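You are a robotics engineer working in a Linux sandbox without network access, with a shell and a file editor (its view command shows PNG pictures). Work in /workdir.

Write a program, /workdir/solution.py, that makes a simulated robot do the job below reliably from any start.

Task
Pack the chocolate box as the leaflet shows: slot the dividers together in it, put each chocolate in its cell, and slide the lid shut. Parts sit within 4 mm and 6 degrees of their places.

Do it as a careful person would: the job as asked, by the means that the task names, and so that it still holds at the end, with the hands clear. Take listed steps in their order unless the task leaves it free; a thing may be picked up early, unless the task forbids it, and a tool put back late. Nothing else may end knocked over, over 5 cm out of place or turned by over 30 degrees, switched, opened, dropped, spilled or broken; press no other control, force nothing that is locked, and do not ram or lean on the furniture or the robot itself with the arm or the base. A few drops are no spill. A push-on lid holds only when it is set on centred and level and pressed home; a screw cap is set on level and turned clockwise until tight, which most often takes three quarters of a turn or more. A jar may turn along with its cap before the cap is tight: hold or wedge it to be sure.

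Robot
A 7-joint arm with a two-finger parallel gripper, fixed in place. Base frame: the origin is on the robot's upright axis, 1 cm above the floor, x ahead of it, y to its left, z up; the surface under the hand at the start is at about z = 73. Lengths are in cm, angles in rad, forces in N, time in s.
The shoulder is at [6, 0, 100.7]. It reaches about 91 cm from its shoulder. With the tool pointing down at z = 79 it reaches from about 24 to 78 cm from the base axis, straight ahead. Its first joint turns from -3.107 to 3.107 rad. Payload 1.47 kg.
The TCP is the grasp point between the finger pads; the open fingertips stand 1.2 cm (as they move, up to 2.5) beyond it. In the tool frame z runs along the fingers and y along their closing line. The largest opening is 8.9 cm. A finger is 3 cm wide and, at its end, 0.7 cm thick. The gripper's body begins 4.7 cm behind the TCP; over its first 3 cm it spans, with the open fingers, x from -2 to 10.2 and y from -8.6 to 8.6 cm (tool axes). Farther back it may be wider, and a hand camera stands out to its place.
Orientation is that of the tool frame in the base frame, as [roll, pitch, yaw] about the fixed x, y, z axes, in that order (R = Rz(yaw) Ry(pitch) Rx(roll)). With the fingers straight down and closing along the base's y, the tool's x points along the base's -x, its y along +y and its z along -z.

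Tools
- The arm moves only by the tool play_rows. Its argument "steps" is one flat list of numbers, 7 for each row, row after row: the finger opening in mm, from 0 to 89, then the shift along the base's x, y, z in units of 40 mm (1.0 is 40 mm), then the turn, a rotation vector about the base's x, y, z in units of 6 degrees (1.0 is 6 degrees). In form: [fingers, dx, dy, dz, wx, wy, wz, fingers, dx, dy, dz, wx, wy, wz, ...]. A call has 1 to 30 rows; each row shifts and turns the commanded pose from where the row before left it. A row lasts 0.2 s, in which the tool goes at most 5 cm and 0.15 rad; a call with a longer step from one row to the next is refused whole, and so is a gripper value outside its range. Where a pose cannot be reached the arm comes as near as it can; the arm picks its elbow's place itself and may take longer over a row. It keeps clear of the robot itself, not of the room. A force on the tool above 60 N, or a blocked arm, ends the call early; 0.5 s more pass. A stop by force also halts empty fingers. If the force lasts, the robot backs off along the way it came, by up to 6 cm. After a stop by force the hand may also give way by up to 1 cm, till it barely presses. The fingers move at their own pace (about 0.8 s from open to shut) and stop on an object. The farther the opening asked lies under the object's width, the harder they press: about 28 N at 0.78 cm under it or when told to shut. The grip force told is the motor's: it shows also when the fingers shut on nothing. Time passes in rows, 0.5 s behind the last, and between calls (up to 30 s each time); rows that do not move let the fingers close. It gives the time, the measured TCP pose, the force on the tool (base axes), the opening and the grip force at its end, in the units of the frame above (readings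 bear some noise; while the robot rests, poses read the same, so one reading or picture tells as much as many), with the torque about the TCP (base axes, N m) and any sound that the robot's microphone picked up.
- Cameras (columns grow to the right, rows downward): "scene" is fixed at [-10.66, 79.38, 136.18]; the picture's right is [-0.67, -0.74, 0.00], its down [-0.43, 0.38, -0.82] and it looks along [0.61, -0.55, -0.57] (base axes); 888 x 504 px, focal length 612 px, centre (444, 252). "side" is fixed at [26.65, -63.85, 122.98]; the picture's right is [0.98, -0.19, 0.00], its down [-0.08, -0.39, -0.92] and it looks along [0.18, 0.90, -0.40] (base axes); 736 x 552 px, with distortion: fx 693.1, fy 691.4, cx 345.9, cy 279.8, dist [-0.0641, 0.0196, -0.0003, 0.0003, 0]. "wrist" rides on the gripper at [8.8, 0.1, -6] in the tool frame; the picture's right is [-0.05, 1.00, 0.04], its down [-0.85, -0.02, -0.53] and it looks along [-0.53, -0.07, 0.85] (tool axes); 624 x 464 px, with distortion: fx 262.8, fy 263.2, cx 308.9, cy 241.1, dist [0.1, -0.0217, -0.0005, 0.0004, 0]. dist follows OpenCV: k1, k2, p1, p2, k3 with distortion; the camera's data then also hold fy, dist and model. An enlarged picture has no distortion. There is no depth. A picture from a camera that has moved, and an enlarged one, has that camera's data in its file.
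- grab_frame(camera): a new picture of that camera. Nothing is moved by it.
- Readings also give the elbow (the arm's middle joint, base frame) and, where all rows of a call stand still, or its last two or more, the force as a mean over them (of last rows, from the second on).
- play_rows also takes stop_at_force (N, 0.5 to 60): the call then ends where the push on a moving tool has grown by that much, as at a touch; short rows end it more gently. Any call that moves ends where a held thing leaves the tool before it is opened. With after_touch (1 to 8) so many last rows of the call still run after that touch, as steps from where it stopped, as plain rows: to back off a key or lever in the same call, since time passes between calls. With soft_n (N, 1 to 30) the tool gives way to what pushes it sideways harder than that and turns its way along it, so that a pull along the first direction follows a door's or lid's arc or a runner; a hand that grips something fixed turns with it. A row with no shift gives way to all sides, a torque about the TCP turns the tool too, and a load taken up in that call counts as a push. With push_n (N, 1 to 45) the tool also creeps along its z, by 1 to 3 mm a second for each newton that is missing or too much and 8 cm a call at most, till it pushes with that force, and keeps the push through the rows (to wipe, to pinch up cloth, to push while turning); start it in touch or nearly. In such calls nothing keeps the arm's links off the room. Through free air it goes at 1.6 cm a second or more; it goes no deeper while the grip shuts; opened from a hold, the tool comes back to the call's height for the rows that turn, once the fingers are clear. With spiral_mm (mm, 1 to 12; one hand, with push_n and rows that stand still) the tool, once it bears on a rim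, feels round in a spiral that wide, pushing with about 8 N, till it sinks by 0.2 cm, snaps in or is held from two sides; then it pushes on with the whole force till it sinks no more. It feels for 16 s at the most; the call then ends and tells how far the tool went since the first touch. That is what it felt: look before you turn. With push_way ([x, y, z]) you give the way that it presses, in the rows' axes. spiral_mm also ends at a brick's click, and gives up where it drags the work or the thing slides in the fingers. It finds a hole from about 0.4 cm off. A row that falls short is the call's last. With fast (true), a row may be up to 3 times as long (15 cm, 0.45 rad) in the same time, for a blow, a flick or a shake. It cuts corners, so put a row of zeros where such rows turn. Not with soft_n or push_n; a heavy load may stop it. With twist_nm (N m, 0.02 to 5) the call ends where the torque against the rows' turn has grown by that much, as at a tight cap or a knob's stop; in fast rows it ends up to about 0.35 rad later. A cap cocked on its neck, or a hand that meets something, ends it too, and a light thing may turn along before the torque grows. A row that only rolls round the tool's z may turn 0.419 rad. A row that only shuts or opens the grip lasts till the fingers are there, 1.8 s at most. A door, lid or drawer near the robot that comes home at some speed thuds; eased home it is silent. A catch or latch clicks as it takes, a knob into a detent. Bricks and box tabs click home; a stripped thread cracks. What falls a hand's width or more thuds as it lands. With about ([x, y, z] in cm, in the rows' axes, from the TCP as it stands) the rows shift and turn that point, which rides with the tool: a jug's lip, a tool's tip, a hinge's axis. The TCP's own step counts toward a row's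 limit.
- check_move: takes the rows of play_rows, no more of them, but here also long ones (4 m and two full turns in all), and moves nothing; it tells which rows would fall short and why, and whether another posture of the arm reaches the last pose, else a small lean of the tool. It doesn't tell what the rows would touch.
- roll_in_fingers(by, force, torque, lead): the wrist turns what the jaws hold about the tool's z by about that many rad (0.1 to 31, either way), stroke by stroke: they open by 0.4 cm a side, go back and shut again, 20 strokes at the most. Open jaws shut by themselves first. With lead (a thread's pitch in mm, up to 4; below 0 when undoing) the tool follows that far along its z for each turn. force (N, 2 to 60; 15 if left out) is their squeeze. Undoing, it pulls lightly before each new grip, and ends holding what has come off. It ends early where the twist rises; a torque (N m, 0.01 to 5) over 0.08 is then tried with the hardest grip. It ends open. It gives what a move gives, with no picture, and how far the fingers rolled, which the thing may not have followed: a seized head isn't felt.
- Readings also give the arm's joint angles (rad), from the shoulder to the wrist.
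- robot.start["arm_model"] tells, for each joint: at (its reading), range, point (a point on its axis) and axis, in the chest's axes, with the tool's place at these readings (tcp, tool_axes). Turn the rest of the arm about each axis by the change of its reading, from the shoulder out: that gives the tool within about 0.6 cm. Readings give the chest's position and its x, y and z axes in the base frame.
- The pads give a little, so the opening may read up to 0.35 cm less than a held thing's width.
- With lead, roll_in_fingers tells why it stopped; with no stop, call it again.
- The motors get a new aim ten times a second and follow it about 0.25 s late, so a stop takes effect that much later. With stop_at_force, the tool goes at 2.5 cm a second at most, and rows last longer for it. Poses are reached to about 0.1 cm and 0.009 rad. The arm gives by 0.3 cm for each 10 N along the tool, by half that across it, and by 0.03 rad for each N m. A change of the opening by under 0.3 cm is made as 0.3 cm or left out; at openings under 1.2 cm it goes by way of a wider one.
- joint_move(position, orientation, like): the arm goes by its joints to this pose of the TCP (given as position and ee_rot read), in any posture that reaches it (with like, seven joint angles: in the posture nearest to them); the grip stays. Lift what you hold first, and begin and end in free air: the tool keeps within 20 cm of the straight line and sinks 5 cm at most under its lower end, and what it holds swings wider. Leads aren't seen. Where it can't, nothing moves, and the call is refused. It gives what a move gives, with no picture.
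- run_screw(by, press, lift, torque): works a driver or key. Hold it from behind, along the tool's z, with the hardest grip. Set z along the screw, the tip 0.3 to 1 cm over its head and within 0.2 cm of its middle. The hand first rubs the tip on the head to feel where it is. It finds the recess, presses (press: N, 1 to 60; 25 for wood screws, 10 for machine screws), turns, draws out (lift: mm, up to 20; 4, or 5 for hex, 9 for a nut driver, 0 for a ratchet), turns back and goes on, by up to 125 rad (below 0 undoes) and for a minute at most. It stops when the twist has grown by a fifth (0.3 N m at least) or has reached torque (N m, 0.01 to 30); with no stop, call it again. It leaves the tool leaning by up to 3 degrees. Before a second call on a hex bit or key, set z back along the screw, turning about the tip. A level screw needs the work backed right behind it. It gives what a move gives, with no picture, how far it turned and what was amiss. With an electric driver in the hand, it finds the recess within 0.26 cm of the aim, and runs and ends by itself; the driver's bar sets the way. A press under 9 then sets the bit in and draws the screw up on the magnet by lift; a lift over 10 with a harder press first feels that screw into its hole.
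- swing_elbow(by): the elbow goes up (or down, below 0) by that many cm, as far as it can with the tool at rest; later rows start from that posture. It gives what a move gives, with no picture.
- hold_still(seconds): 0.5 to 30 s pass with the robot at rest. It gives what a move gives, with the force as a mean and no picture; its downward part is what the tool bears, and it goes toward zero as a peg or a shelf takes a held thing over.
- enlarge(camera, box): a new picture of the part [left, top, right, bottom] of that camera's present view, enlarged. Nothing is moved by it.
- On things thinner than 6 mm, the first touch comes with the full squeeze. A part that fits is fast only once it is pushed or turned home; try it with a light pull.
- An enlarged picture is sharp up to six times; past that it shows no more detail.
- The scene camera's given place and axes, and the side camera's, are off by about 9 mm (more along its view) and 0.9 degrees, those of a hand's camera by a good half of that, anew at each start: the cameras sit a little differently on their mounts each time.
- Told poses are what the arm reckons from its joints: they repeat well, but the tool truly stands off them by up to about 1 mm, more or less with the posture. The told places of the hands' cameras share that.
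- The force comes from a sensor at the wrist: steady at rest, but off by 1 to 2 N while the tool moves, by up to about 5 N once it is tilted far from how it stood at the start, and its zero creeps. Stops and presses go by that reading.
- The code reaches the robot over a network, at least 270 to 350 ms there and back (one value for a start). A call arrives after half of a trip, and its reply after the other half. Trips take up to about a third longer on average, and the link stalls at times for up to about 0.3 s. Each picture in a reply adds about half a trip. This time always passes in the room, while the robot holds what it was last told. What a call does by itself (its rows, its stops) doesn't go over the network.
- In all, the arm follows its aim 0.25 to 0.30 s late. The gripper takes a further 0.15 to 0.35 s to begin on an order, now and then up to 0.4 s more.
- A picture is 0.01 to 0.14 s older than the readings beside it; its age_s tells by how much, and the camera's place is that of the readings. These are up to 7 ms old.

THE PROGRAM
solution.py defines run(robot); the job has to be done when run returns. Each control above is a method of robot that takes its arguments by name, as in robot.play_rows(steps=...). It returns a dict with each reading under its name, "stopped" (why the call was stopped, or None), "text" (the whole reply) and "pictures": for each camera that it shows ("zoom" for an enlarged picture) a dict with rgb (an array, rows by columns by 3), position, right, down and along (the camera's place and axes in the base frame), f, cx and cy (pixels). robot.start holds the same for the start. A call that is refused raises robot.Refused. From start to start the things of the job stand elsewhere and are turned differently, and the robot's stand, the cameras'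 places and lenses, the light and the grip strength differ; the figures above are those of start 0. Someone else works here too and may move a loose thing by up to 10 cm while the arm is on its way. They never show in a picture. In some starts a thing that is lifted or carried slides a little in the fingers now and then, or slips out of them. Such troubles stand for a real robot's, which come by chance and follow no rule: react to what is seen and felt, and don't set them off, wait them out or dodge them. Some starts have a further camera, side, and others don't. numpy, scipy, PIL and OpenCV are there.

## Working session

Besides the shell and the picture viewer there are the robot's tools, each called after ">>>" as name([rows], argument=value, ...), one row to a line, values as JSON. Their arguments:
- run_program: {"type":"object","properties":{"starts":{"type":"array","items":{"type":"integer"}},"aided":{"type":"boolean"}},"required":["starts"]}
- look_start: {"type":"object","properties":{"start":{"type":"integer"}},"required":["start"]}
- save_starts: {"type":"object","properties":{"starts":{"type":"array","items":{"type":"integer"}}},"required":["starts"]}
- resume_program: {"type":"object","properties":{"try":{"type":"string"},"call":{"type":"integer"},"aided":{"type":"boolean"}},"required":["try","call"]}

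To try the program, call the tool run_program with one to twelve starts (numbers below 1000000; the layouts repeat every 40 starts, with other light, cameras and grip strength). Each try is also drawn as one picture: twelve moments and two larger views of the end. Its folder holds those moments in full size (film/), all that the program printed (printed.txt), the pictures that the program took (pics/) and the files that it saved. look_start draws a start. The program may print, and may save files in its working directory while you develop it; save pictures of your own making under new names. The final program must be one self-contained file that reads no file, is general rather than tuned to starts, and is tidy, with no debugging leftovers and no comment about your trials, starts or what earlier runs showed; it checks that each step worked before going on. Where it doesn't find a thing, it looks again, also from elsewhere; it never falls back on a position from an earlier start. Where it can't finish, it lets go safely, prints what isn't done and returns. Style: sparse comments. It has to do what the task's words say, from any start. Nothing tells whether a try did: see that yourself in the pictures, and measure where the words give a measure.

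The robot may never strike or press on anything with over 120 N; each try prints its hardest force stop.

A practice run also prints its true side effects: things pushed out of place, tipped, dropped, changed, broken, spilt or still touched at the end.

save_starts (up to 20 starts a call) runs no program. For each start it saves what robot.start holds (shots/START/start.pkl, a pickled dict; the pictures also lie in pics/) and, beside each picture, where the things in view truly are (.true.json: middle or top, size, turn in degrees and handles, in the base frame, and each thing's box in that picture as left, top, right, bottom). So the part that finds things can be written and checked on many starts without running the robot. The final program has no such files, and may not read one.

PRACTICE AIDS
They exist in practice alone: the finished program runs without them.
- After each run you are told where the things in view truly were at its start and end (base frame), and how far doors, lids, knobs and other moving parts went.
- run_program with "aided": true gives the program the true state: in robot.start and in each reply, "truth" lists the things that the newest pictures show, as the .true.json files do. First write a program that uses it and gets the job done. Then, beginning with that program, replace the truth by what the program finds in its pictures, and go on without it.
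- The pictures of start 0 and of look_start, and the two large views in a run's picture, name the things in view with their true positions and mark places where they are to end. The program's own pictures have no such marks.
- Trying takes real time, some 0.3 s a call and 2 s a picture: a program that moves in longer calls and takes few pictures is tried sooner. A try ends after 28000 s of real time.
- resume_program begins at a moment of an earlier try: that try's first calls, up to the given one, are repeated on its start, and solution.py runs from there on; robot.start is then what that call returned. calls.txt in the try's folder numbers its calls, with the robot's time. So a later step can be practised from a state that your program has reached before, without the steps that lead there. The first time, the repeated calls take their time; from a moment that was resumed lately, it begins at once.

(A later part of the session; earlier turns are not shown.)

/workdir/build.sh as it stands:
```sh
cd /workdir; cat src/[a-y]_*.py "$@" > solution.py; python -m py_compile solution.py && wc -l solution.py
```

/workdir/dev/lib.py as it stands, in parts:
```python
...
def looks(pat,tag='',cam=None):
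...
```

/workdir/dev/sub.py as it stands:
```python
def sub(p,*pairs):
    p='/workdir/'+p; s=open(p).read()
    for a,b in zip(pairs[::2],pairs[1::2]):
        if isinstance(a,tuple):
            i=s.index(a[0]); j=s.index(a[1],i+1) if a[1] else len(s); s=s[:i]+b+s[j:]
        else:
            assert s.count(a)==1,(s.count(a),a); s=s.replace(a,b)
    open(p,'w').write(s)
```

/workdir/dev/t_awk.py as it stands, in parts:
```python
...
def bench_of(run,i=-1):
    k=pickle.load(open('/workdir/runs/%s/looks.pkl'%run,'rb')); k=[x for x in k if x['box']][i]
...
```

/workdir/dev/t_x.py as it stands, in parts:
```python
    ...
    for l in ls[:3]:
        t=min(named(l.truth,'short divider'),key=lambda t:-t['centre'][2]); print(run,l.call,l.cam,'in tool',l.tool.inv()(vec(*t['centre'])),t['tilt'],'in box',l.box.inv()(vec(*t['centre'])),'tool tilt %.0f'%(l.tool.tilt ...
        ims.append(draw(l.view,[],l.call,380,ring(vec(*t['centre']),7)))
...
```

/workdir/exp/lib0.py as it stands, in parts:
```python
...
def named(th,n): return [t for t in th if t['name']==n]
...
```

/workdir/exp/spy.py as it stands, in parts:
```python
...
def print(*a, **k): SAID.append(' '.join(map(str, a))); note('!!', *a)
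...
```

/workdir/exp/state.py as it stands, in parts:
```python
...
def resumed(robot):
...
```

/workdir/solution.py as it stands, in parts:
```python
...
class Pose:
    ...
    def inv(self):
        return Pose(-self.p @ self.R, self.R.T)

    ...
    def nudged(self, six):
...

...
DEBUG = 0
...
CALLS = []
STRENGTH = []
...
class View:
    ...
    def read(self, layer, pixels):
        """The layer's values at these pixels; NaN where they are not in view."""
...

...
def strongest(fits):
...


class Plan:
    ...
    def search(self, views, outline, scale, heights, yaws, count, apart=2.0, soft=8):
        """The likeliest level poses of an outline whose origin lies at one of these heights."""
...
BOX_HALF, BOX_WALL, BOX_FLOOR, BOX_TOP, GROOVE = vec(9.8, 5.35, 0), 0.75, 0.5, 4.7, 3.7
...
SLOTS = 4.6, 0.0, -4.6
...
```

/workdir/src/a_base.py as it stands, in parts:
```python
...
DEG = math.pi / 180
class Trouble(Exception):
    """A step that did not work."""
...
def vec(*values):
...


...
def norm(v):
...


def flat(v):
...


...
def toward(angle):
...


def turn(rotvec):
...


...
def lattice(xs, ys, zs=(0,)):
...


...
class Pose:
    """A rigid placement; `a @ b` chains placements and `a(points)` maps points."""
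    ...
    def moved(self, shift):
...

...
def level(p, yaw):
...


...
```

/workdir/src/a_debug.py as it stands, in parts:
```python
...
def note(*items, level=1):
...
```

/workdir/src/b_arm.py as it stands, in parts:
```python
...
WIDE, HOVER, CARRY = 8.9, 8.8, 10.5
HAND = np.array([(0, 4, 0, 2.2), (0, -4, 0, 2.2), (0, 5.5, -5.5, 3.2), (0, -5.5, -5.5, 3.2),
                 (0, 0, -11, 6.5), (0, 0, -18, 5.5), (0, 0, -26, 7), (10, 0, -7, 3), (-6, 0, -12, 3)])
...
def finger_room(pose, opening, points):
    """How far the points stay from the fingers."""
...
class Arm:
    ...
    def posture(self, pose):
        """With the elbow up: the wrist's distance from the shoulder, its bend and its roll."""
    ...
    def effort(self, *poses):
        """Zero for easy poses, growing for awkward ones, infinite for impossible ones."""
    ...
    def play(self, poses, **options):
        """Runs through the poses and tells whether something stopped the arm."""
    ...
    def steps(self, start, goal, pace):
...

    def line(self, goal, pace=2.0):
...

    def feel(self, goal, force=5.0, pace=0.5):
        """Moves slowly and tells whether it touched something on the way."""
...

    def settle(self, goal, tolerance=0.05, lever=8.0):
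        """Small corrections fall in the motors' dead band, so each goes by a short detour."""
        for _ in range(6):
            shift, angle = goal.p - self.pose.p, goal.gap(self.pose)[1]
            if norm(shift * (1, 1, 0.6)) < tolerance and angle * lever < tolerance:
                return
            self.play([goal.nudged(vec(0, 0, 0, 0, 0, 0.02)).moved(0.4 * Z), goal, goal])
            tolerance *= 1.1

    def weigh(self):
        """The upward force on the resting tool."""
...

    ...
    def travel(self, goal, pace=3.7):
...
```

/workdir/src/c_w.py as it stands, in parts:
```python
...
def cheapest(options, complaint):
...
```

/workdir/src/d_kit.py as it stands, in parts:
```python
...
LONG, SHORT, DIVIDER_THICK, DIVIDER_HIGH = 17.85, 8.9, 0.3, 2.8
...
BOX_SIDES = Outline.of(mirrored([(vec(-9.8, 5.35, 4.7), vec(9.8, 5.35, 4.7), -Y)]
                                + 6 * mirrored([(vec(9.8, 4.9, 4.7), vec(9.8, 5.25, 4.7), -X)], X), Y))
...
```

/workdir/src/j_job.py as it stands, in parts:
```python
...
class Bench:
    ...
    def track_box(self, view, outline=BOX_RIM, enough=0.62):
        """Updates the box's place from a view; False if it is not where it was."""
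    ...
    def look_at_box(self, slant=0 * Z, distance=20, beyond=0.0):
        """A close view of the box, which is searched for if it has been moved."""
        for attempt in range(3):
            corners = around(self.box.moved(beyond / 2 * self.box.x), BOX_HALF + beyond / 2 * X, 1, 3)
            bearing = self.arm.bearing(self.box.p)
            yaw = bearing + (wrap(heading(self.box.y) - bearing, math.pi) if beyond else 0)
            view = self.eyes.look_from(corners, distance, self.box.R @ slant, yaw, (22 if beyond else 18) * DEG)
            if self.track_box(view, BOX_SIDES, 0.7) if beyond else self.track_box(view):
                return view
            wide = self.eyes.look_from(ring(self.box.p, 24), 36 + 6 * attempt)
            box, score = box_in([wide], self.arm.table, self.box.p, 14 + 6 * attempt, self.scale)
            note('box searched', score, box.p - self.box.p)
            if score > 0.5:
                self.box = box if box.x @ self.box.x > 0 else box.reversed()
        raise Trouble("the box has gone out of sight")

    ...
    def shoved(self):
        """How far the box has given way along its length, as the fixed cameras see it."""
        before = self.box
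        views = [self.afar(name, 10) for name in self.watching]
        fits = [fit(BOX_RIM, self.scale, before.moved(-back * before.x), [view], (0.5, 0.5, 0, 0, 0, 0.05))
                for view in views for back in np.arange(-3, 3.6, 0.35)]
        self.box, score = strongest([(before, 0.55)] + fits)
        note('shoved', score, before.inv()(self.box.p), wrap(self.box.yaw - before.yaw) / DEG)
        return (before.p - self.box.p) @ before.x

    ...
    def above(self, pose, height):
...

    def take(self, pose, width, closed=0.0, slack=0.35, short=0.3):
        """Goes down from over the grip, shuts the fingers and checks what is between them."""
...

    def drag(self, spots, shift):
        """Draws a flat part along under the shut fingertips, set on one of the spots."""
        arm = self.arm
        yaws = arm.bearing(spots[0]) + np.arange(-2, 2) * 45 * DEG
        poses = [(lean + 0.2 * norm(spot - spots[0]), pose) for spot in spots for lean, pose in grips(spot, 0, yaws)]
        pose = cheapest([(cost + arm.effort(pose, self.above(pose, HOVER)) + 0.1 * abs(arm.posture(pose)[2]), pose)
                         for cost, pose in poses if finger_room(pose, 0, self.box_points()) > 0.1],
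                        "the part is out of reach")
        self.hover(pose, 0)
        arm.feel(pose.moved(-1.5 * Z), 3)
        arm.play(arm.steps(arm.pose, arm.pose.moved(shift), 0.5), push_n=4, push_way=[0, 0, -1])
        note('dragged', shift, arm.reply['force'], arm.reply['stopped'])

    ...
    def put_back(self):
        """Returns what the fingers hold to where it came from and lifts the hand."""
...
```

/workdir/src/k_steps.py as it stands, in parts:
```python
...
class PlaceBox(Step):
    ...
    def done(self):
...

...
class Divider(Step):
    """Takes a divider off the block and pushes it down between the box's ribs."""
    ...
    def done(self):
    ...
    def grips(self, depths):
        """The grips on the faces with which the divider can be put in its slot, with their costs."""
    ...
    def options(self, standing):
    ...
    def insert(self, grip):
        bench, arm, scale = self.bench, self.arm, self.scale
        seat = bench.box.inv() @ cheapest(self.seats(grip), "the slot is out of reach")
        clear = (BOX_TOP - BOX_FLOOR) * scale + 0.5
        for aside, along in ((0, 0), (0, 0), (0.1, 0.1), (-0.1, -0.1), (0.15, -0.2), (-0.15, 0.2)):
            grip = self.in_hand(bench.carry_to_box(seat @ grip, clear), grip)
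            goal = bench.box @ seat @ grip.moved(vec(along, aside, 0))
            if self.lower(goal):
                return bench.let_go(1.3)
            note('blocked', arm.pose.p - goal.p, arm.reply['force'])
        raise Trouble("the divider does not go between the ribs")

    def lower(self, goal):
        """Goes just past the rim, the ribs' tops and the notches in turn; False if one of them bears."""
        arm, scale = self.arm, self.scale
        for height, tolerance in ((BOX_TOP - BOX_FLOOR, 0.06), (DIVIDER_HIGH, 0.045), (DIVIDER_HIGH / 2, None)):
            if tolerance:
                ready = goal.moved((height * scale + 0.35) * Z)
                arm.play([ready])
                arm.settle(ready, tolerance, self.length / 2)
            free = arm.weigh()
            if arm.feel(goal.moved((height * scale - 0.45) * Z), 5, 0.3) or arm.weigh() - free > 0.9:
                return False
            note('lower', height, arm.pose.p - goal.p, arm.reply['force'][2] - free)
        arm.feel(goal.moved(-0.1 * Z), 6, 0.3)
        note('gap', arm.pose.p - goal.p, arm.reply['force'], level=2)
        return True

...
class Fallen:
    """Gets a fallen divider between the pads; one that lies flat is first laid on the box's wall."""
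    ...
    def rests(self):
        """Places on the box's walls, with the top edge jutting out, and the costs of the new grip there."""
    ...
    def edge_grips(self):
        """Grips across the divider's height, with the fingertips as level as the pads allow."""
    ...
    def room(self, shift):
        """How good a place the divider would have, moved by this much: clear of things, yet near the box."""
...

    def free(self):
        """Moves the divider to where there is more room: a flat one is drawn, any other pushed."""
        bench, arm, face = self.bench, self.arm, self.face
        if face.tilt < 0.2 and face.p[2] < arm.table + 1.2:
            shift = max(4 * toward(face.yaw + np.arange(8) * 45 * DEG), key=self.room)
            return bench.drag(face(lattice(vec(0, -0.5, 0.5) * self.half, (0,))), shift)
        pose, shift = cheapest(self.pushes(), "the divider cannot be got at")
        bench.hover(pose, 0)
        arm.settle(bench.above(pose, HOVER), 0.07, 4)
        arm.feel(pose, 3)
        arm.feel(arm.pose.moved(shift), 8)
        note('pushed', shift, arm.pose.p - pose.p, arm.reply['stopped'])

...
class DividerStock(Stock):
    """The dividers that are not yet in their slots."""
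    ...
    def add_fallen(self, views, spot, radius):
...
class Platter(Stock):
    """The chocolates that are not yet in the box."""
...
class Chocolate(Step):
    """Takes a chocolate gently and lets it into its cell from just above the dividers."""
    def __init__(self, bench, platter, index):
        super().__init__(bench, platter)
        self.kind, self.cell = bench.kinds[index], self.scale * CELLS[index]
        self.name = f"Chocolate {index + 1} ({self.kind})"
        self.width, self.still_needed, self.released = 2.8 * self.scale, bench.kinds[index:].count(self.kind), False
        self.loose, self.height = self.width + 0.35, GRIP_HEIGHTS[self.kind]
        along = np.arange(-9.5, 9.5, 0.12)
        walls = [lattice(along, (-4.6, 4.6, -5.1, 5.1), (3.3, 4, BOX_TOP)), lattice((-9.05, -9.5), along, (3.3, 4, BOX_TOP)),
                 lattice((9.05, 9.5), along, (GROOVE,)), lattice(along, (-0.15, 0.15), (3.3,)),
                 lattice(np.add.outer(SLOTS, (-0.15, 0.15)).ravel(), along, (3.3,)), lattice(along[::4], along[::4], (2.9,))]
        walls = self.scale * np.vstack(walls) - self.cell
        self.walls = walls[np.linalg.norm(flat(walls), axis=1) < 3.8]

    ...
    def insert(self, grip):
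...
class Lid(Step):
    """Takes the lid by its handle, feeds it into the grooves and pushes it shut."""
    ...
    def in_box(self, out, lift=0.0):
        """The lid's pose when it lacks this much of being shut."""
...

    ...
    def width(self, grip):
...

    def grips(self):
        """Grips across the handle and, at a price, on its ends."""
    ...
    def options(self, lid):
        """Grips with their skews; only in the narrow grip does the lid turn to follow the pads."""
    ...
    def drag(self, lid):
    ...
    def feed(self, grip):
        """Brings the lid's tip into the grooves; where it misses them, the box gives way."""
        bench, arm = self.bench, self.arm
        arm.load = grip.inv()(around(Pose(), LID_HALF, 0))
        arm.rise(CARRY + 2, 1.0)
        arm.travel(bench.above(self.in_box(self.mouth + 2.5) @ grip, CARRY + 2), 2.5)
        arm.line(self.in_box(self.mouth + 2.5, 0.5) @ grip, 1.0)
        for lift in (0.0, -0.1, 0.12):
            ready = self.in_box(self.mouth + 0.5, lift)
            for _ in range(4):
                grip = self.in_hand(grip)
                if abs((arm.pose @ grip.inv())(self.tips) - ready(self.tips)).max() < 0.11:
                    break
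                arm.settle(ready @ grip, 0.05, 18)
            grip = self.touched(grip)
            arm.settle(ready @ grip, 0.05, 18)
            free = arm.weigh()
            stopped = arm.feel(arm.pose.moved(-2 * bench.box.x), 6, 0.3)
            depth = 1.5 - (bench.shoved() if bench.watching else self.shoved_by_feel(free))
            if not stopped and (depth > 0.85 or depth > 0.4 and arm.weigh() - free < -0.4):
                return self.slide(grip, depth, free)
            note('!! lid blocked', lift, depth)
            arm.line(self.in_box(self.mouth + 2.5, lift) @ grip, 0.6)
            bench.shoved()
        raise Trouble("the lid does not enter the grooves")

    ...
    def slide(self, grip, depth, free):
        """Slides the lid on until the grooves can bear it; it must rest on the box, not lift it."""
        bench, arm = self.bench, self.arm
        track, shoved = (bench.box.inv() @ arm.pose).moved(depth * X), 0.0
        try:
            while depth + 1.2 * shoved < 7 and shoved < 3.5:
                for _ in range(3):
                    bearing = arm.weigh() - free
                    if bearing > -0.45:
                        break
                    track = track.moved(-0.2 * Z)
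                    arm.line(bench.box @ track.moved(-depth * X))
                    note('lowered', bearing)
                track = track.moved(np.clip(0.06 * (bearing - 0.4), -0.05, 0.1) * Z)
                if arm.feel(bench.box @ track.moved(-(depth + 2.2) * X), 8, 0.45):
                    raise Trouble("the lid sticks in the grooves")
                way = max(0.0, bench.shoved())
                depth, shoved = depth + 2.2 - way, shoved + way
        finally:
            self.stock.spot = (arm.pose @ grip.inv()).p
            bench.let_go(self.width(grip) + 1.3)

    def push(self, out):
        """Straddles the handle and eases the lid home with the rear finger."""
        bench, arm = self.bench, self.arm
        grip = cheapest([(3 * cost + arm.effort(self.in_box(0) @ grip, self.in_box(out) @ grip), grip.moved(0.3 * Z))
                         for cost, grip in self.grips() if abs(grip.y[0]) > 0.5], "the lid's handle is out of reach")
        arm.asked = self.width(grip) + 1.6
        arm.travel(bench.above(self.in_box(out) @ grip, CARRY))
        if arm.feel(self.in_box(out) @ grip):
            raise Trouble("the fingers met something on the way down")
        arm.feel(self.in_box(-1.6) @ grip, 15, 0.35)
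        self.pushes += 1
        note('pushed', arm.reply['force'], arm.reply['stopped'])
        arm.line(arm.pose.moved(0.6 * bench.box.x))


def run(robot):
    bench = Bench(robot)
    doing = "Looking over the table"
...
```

```bash
cd /workdir && python - <<'E'
import sys; sys.path.insert(0,'dev')
from sub import sub
sub('src/k_steps.py',
('''                for _ in range(3):
                    bearing = arm.weigh() - free
                    if bearing > -0.45''','''                if arm.feel(bench.box @ track'''),
'''                for _ in range(4):
                    bearing = arm.weigh() - free
                    if abs(bearing - 0.15) > 0.55:
                        track = track.moved(np.clip(0.04 * bearing + math.copysign(0.04, bearing), -0.16, 0.16) * Z)
                    if bearing > -0.8:
                        break
                    arm.line(bench.box @ track.moved(-depth * X))
                    note('lowered', bearing)
''',
('''    def push(self, out):''','''        self.pushes += 1'''),
'''    def push(self, out):
        """Eases the lid home with the finger behind its handle.

        Short rising strokes take the lid's weight off the grooves, so that the loose box stays put."""
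        bench, arm = self.bench, self.arm
        grip = cheapest([(3 * cost + arm.effort(self.in_box(0) @ grip, self.in_box(out) @ grip), grip)
                         for cost, grip in self.grips() if abs(grip.y[0]) > 0.5], "the lid's handle is out of reach")
        arm.asked = self.width(grip) + 1.6
        arm.travel(bench.above(self.in_box(out) @ grip, CARRY))
        if arm.feel(self.in_box(out) @ grip):
            raise Trouble("the fingers met something on the way down")
        path = [arm.pose]
        for start, (ahead, lift) in itertools.product(np.arange(out, 1.5, -0.65), ((1.35, 0.85), (0.95, 0.85), (1.05, 0))):
            corner = self.in_box(start - ahead, lift) @ grip
            path += arm.steps(path[-1], corner, 0.35) + [corner]
        arm.play(path[1:] + arm.steps(path[-1], self.in_box(-1.6, 0.4) @ grip, 0.35), stop_at_force=15)
''')
sub('src/j_job.py',"self.track_box(view, BOX_SIDES, 0.7) if beyond","self.track_box(view, BOX_SIDES, 0.7 - 0.1 * attempt) if beyond")
E
cd dev; cat > t_f56.py <<'E'
from t_awk import *
b=bench_of('042_start56'); st=DividerStock(b); step=Divider(b,st,SHORT,-4.6)
face=level(vec(39.5,49.7,73.75),61*DEG); f=Fallen(step,face)
print('holds',len(f.holds),min(c for c,_ in f.holds),[round(c,1) for c,_ in f.rests()], b.box.p, b.box.yaw/DEG)
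for c,rest in list(f.rests())[:2]+list(f.rests())[-1:]:
    print('rest',rest.p)
    for (cost,grip) in [h for h in f.holds if h[1].tilt<.01 and abs(h[1].p[0])<.1]:
        for skew in (-40,40):
            pose=b.box@rest@f.stood@Pose(-0.75*Z,turn(X*skew*DEG))@grip.moved(.75*Z)
            if pose.z[2]<-.6: print(' ',pose.z,pose.x,np.array(b.arm.posture(pose)),'%.1f'%b.arm.room(pose),'%.1f'%((pose(HAND[2:,:3])[:,2]-HAND[2:,3]).min()-b.arm.table),b.arm.effort(pose))
E
OMP_NUM_THREADS=1 python t_f56.py
```

```text
holds 48 0.0 [inf, inf, inf, inf, inf, inf, 4.5] [35.793 37.399 73.455] -20.322246240297694
rest [0.    4.84  4.792]
  [-0.266 -0.718 -0.643] [ 0.938 -0.347  0.   ] [67.829  0.911 -1.332] 6.6 2.0 inf
  [-0.266 -0.718 -0.643] [-0.938  0.347 -0.   ] [67.829  0.911  1.81 ] 6.6 2.0 inf
rest [ 0.    -4.84   4.792]
  [ 0.266  0.718 -0.643] [-0.938  0.347  0.   ] [26.788 -0.416 -1.985] 26.5 2.0 inf
  [ 0.266  0.718 -0.643] [ 0.938 -0.347 -0.   ] [26.788 -0.416  1.156] 26.5 2.0 inf
rest [-9.105  0.     4.792]
  [ 0.718 -0.266 -0.643] [0.347 0.938 0.   ] [42.414  0.541 -0.933] 25.8 2.0 inf
  [ 0.718 -0.266 -0.643] [-0.347 -0.938 -0.   ] [42.414  0.541  2.209] 26.8 2.0 inf
```

```bash
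cd /workdir/dev; cat > t_f56.py <<'E'
from t_awk import *
b=bench_of('042_start56'); st=DividerStock(b); step=Divider(b,st,SHORT,-4.6)
Ls=[l for l in looks('042_start56','examine')]
for i in (0,6):
    vs=[l.view for l in Ls[i:i+3]]; t=[t for t in named(Ls[i].truth,'short divider') if t['tilt']>45][0]
    st.add_fallen(vs,vec(*t['centre']),6); face=st.fallen[0][1]; f=Fallen(step,face)
    print(face.p,face.yaw/DEG,len(st.block),[round(c,1) for c,_ in f.rests()],len(f.edge_grips()))
    rest=list(f.rests())[-1][1]
    for lean,grip in grips(vec(0,0,-.6),f.width):
        if lean==0: print(finger_room((face@grip).moved(.3*Z),f.width+.7,f.obstacles),b.arm.effort(face@grip),np.array(b.arm.posture(face@grip)),b.arm.effort(b.above(b.box@rest@grip,CARRY)),np.array(b.arm.posture(b.box@rest@grip)))
E
OMP_NUM_THREADS=1 python t_f56.py
```

```text
[28.705 53.725 73.779] -117.60609479039476 2244 [inf, inf, inf, inf, inf, inf, 5.2] 0
1.6907835473463921 inf [50.768  0.733  3.032] 0.0 [38.406  0.625  0.128]
1.6907835473463921 0.0 [50.768  0.733 -0.11 ] inf [38.406  0.625 -3.013]
[35.507 50.586 73.764] -117.24649227046476 2957 [inf, inf, inf, inf, inf, inf, 5.4] 0
4.539834684362546 inf [50.977  0.736 -3.078] 0.0 [38.406  0.625  0.128]
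4.539834684362546 0.0 [50.977  0.736  0.064] inf [38.406  0.625 -3.013]
```

```bash
cd /workdir && python - <<'E'
import sys; sys.path.insert(0,'dev')
from sub import sub
sub('src/j_job.py',"    def drag(self, spots, shift):\n        \"\"\"Draws a flat part along under","    def drag(self, spots, shift, angle=0.0):\n        \"\"\"Draws and turns a flat part under",
"        arm.play(arm.steps(arm.pose, arm.pose.moved(shift), 0.5), push_n=4",
"        goal = min((Pose(arm.pose.p + shift, turn(Z * by) @ arm.pose.R) for by in (angle, -angle)), key=arm.effort)\n        arm.play(arm.steps(arm.pose, goal, 0.5), push_n=4")
sub('src/k_steps.py',
"            return bench.drag(face(lattice(vec(0, -0.5, 0.5) * self.half, (0,))), shift)\n",
"""            roomy = np.linalg.norm(flat(self.obstacles - face.p - shift), axis=1).min() > 3
            return bench.drag(face(lattice(vec(0, -0.5, 0.5) * self.half, (0,))), shift, roomy * 50 * DEG)
""")
E
python dev/mkresume.py 042_start63:527 042_start56:156
cat > exp/rest.py <<'E'


def run(robot):
    bench = resumed(robot); stock, platter = DividerStock(bench), Platter(bench)
    steps = [Lid(bench)]
    if robot.start['time'] < 600:
        stock.spot = vec(22, 55, 76)
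        steps = [Divider(bench, stock, SHORT, -4.6)] + [Chocolate(bench, platter, i) for i in range(8)] + steps
    else:
        steps[0].done()
    for step in steps: step.run()
    print('all done'); bench.put_back()
E
bash build.sh exp/state.py exp/rest.py exp/spy.py
cd dev; cat >> t_f56.py <<'E'
    shift=max(4*toward(face.yaw+np.arange(8)*45*DEG),key=f.room); print('roomy',np.linalg.norm(flat(f.obstacles-face.p-shift),axis=1).min(),np.linalg.norm(flat(f.obstacles-face.p),axis=1).min())
E
OMP_NUM_THREADS=1 python t_f56.py | grep roomy
```

```text
2236 solution.py
roomy 6.883856303016558 5.0410887816110534
roomy 9.316141641982403 6.803847938634553Traceback (most recent call last):
  File "/workdir/dev/mkresume.py", line 13, in <module>
    S.append(plain(dict(at=C[call-1]['position'],**{n:k[n] for n in ('box','scale','table','kinds','fix','leaflet')})))
                           ~~~~~~~~~^^^^^^^^^^^^
KeyError: 'position'
```

```bash
cd /workdir && python dev/mkresume.py 042_start63:527 042_start56:155 && bash build.sh exp/state.py exp/rest.py exp/spy.py
```

```text
2236 solution.py
```

>>> resume_program(try="042_start63", call=527, aided=true)

```text
start 63: the program ran to its end; ended at 1170 s after 21 calls; force stops 0; side effects: none; picture: runs/046_start63/film.png
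truly, at the start (base frame, cm): chocolate box middle [31.3, 46.3, 76.3], turned 123.0 degrees; long divider middle [8.0, 67.6, 76.0], turned 50.0 degrees; short divider middle [7.9, 64.8, 76.0], turned -141.0 degrees; short divider middle [10.2, 61.8, 76.0], turned -141.0 degrees; short divider middle [11.2, 60.0, 76.0], turned -144.0 degrees; dark chocolate truffle middle [55.6, 21.9, 75.9], turned 36.0 degrees; gold foil praline middle [51.4, 32.0, 76.0], turned -104.0 degrees; white chocolate praline middle [50.9, 26.2, 75.6], turned -89.0 degrees; red foil praline middle [60.1, 20.2, 75.7], turned -94.0 degrees; white chocolate praline middle [55.6, 32.2, 75.6], turned -116.0 degrees; red foil praline middle [47.1, 30.6, 75.7], turned -88.0 degrees; dark chocolate truffle middle [64.1, 24.0, 75.9], turned 164.0 degrees; gold foil praline middle [58.8, 25.6, 76.0], turned -136.0 degrees; sliding lid middle [61.6, 49.6, 76.2], turned -51.0 degrees; divider block middle [9.1, 63.3, 74.7], turned -51.0 degrees
truly, at the end (base frame, cm): chocolate box middle [35.7, 42.9, 76.3], turned 141.0 degrees; long divider middle [35.7, 43.0, 75.9], turned 140.0 degrees; short divider middle [32.2, 45.8, 75.9], turned -129.0 degrees; short divider middle [35.7, 43.0, 75.9], turned -129.0 degrees; short divider middle [39.2, 40.0, 75.9], turned 51.0 degrees; dark chocolate truffle middle [39.5, 36.9, 75.8], turned 100.0 degrees; gold foil praline middle [31.8, 49.1, 75.9], turned -22.0 degrees; white chocolate praline middle [32.4, 42.7, 75.5], turned -67.0 degrees; red foil praline middle [28.9, 45.5, 75.6], turned -102.0 degrees; white chocolate praline middle [42.4, 40.5, 75.5], turned -139.0 degrees; red foil praline middle [38.9, 43.4, 75.6], turned -67.0 degrees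; dark chocolate truffle middle [35.5, 46.2, 75.8], turned -176.0 degrees; gold foil praline middle [35.8, 39.9, 75.9], turned -116.0 degrees; sliding lid middle [35.4, 43.2, 78.6], turned 141.0 degrees; divider block middle [11.3, 62.2, 74.7], turned -49.0 degrees; chocolate platter middle [55.9, 26.2, 74.3], turned -37.0 degrees
0 troubles; all done
```

>>> resume_program(try="042_start56", call=155, aided=true)

```text
start 56: the program ran to its end; ended at 1041 s after 354 calls; force stops 0; side effects: none; picture: runs/047_start56/film.png
truly, at the start (base frame, cm): chocolate box middle [35.7, 37.2, 75.7], turned 19.0 degrees; long divider middle [19.4, 60.4, 75.4], turned 13.0 degrees; short divider middle [18.6, 58.7, 75.4], turned -165.0 degrees; short divider middle [19.5, 55.2, 75.4], turned -165.0 degrees; short divider middle [20.0, 49.8, 75.4], turned -173.0 degrees; dark chocolate truffle middle [52.9, 7.0, 75.3], turned -33.0 degrees; gold foil praline middle [46.8, 10.1, 75.5], turned -31.0 degrees; white chocolate praline middle [56.9, 2.0, 75.1], turned -92.0 degrees; red foil praline middle [44.0, 16.7, 75.2], turned 134.0 degrees; white chocolate praline middle [54.2, 10.9, 75.1], turned -165.0 degrees; red foil praline middle [61.9, 6.7, 75.2], turned 60.0 degrees; dark chocolate truffle middle [49.1, 18.4, 75.3], turned -166.0 degrees; gold foil praline middle [52.1, 14.5, 75.5], turned 42.0 degrees; sliding lid middle [69.3, 19.1, 75.4], turned -160.0 degrees; chocolate platter middle [51.9, 11.0, 73.8], turned -43.0 degrees; lid rest middle [69.2, 17.8, 74.1], turned -64.0 degrees
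truly, at the end (base frame, cm): chocolate box middle [34.5, 38.0, 75.7], turned -20.0 degrees; long divider middle [34.5, 38.0, 75.3], turned -20.0 degrees; short divider middle [38.6, 36.4, 75.3], turned 70.0 degrees; short divider middle [30.3, 39.5, 75.3], turned -110.0 degrees; short divider middle [34.4, 37.9, 75.3], turned 70.0 degrees; dark chocolate truffle middle [35.8, 35.0, 75.2], turned 25.0 degrees; gold foil praline middle [33.1, 41.0, 75.3], turned 28.0 degrees; white chocolate praline middle [37.4, 39.4, 74.9], turned -23.0 degrees; red foil praline middle [41.5, 37.8, 75.0], turned 137.0 degrees; white chocolate praline middle [27.5, 37.9, 74.9], turned -153.0 degrees; red foil praline middle [31.7, 36.5, 75.0], turned 133.0 degrees; dark chocolate truffle middle [29.0, 42.4, 75.2], turned -63.0 degrees; gold foil praline middle [40.0, 33.6, 75.3], turned -7.0 degrees; sliding lid middle [34.8, 37.9, 78.0], turned -20.0 degrees; chocolate platter middle [51.9, 11.0, 73.8], turned -43.0 degrees; chocolate box leaflet middle [72.1, 46.2, 87.2], turned -48.0 degrees
3 troubles; all done
```

```bash
cd /workdir/dev && export OMP_NUM_THREADS=1; python judge.py 046; python judge.py 047; python t_lidstat.py 046 047
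```

```text
046_start63 OK  div 0.11/1 choc 0.32/0 lid 0.12/0
     #21 !! all done
047_start56 OK  div 0.15/0 choc 0.24/0 lid 0.02/0
     #19 dragged [3.55 -1.85 0.000] [-2.20 -1.20 5.80] None
     #19 !! Short divider 3: the divider had to be moved clear.
     #60 !! Short divider 3: the arm refused a move (row 1 steps farther than a row can; nothing moved).
     #222 !! Chocolate 6 (dark): the chocolate is no longer where it was.
     #353 !! all done
046/63 [0.81 14.6 t14.7] [0.98 0.0 t0.1 m1.0]
047/56 G1/0 0@0.0N 0@-0.1N 0@0.1N 0@-0.3N [1.00 10.0 t10.0] [1.00 0.0 t0.0 m0.9]
```

```bash
cd /workdir && grep -v "aligned\|^#[0-9]* box [01]" runs/047_start56/notes.txt | sed -n '8,32p' | cut -c1-130; python - <<'E'
import sys; sys.path.insert(0,'dev')
from sub import sub
sub('src/k_steps.py',"                arm.play([ready])\n","                arm.play(arm.steps(arm.pose, ready, 2.0))\n")
sub('src/b_arm.py',"            self.play([goal.nudged(vec(0, 0, 0, 0, 0, 0.02)).moved(0.4 * Z), goal, goal])\n",
"            detour = goal.nudged(vec(0, 0, 0, 0, 0, 0.02)).moved(0.4 * Z)\n            self.play(self.steps(self.pose, detour, 2.0) + [goal, goal])\n")
E
cat > final.py <<'E'
"""Builds the clean solution.py from src/ (drops the debug file and all note/DEBUG statements)."""
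import ast, glob, re
text = ''.join(open(f).read().rstrip('\n') + '\n\n\n' for f in sorted(glob.glob('/workdir/src/[a-y]_*.py')) if 'a_debug' not in f)
def is_note(n): return isinstance(n, ast.Expr) and isinstance(n.value, ast.Call) and getattr(n.value.func, 'id', '') == 'note'
drop = set()
for n in ast.walk(ast.parse(text)):
    if is_note(n) or isinstance(n, ast.If) and not n.orelse and ('DEBUG' in ast.dump(n.test) or all(map(is_note, n.body))):
        drop |= set(range(n.lineno, n.end_lineno + 1))
text = '\n'.join(l for i, l in enumerate(text.split('\n'), 1) if i not in drop).rstrip('\n') + '\n'
tree = ast.parse(text)
open('/workdir/solution.py', 'w').write(text)
for i, l in enumerate(text.split('\n'), 1):
    if len(l) > 120 or re.search(r'\bnote\(|DEBUG|STRENGTH|CALLS', l) or l != l.rstrip(): print(i, len(l), l.strip())
words = re.findall(r'\w+', text)
names = {n.name for n in ast.walk(tree) if isinstance(n, (ast.FunctionDef, ast.ClassDef))} | {n.id for n in ast.walk(tree) if isinstance(n, ast.Name)} | {n.attr for n in ast.walk(tree) if isinstance(n, ast.Attribute) and isinstance(n.ctx, ast.Store)}
import builtins
print('used once:', [n for n in names if words.count(n) == 1 and not hasattr(builtins, n) and not n.startswith('__')])
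for f in ast.walk(tree):
    if isinstance(f, ast.FunctionDef):
        st = {n.id for n in ast.walk(f) if isinstance(n, ast.Name) and isinstance(n.ctx, ast.Store)} | {a.arg for a in f.args.args}
        ld = {n.id for n in ast.walk(f) if isinstance(n, ast.Name) and isinstance(n.ctx, ast.Load)}
        if st - ld - {'_', 'self', 'cls'}: print('unused in', f.name, st - ld - {'_', 'self', 'cls'})
print(text.count('\n'), 'lines')
E
python final.py
```

```text
#36 examined [[8.90 [32.23 51.93 73.73] -0.004 0.000]]
#39 took 2.68 2.68 17.00 [-0.014 -0.05 0.88]
#39 rest [-9.10 0.000 4.79] [-0.12 0.000 2.26] 0.23
#47 laid [0.020 0.005 -0.02] [-0.40 0.10 0.000] 2.68
#53 scoop 0.60 [-0.30 -0.80 6.80] [0.15 0.03 0.32] 50.00
#55 scooped 0.28
#60 in hand 1.00 [0.39 -0.03 -0.60] [0.000 0.20 0.001]
#60 !! Short divider 3: the arm refused a move (row 1 steps farther than a row can; nothing moved).
#60 at [30.80 37.03 82.60] 463.70 None
#70 Short divider 3 0.13 1.74 0.003
#78 dividers 1 []
#78 grip [-2.11 0.000 1.34] 0.000 0 1.30
#80 hover 0.92
#82 took 0.28 0.29 24.80 [0.006 0.07 -0.013]
#88 in hand 1.00 [-0.08 -0.03 0.06] [-0.000 -0.014 0.002]
#94 lower 4.20 [0.05 -0.02 3.51] -0.10
#99 lower 2.80 [0.004 -0.03 2.25] 0.000
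#102 lower 1.40 [0.04 0.007 0.91] 0.30
#103 gap [-0.04 0.05 0.017] [-0.80 -0.50 2.20]
#107 Short divider 3 1.00 0.10 0.000
#117 sweets 8
#119 hover 1.00 [-0.004 -0.014 0.000] 0.000
#121 took 2.48 2.68 5.30 [-0.017 0.02 -0.06]
#129 drop [0.05 -0.03 0.001] None 5.10 -0.60 1.46 0.96
#133 Chocolate 1 (red) 1.00 True [0.03 -0.010 0.000]
1491 128 part, score = fit(divider_top(self.length), self.scale, part, [view], (0.1, 0.2, 0, 0, 0, 0.03), (0.25, 0.2, 0.15, 0.1))
1580 123 cost += abs(skew) / 10 + 12 * grip.tilt + self.arm.effort(pose.moved(2 * Z), self.bench.above(pose, CARRY))
1618 121 bench.take(pose.moved(-0.5 * Z), self.width, self.width - 0.6, short=1.2 + abs(skew) / 40 + 1.5 * abs(pose.x[2]))
1795 125 walls = [lattice(along, (-4.6, 4.6, -5.1, 5.1), (3.3, 4, BOX_TOP)), lattice((-9.05, -9.5), along, (3.3, 4, BOX_TOP)),
1797 125 lattice(np.add.outer(SLOTS, (-0.15, 0.15)).ravel(), along, (3.3,)), lattice(along[::4], along[::4], (2.9,))]
2089 123 for start, (ahead, lift) in itertools.product(np.arange(out, 1.5, -0.65), ((1.35, 0.85), (0.95, 0.85), (1.05, 0))):
used once: []
unused in shoved {'score'}
unused in insert {'arm'}
2115 lines
```

```bash
cd /workdir && python - <<'E'
import sys; sys.path.insert(0,'dev')
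from sub import sub
sub('src/k_steps.py',
"part, [view], (0.1, 0.2, 0, 0, 0, 0.03), (0.25, 0.2, 0.15, 0.1))","part, [view],\n                          (0.1, 0.2, 0, 0, 0, 0.03), (0.25, 0.2, 0.15, 0.1))",
"""                cost += abs(skew) / 10 + 12 * grip.tilt + self.arm.effort(pose.moved(2 * Z), self.bench.above(pose, CARRY))
                options.append((cost, (grip, pose, opening)))
""","""                cost += self.arm.effort(pose.moved(2 * Z), self.bench.above(pose, CARRY))
                options.append((cost + abs(skew) / 10 + 12 * grip.tilt, (grip, pose, opening)))
""",
"        bench.take(pose.moved(-0.5 * Z), self.width, self.width - 0.6, short=","        bench.take(pose.moved(-0.5 * Z), self.width, self.width - 0.6,\n                   short=",
("        walls = [lattice(along, (-4.6","        walls = self.scale * np.vstack(walls)"),
"""        walls = [lattice(along, (-4.6, 4.6, -5.1, 5.1), (3.3, 4, BOX_TOP)),
                 lattice((-9.05, -9.5), along, (3.3, 4, BOX_TOP)),
                 lattice((9.05, 9.5), along, (GROOVE,)),
                 lattice(along, (-0.15, 0.15), (3.3,)),
                 lattice(np.add.outer(SLOTS, (-0.15, 0.15)).ravel(), along, (3.3,)),
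                 lattice(along[::4], along[::4], (2.9,))]
""",
"""        path = [arm.pose]
        for start, (ahead, lift) in itertools.product(np.arange(out, 1.5, -0.65), ((1.35, 0.85), (0.95, 0.85), (1.05, 0))):
""","""        path, stroke = [arm.pose], ((1.35, 0.85), (0.95, 0.85), (1.05, 0))
        for start, (ahead, lift) in itertools.product(np.arange(out, 1.5, -0.65), stroke):
""",
"        bench, arm, scale = self.bench, self.arm, self.scale\n        seat = bench.box.inv()","        bench, scale = self.bench, self.scale\n        seat = bench.box.inv()")
sub('src/j_job.py',"        self.box, score = strongest([(before, 0.55)] + fits)\n        note('shoved', score,","        self.box, _ = strongest([(before, 0.55)] + fits)\n        note('shoved', _,")
E
python final.py; cp solution.py dev/final_v1.py; ls runs/047_start56 runs/047_start56/film | head -40; cat runs/047_start56/printed.txt | cut -c1-200; cat src/e_leaflet.py src/h_sweets.py | grep -n "#\|\"\"\""
```

```text
used once: []
2120 lines
runs/047_start56:
calls.pkl
calls.txt
film
film.png
looks.pkl
notes.txt
pics
printed.txt
solution.py

runs/047_start56/film:
00_0s.png
01_40s.png
02_80s.png
03_124s.png
04_180s.png
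05_268s.png
06_318s.png
07_449s.png
08_632s.png
09_785s.png
10_921s.png
11_1041s.png
3 troubles; all done
1:# ---------------------------------------------------------------- the leaflet
2:# Its frame lies in the middle of the chart, the picture of the packed box from above.
12:    """Poses and sizes at which the view shows a dark oblong on white paper, the likeliest first."""
38:    """The chart's pose, its size and the kind that it shows in each cell, or None."""
62:# ---------------------------------------------------------------- finding chocolates
63:# A chocolate's frame lies in the middle of its foot. Profiles list radius and height.
87:    """The kind of chocolate whose colour the views show at this place, if any."""
105:    """A chocolate's pose near the given one, and its support."""
119:    """Pairs of kind and pose of the chocolates that stand round the centre, at about its height."""
```

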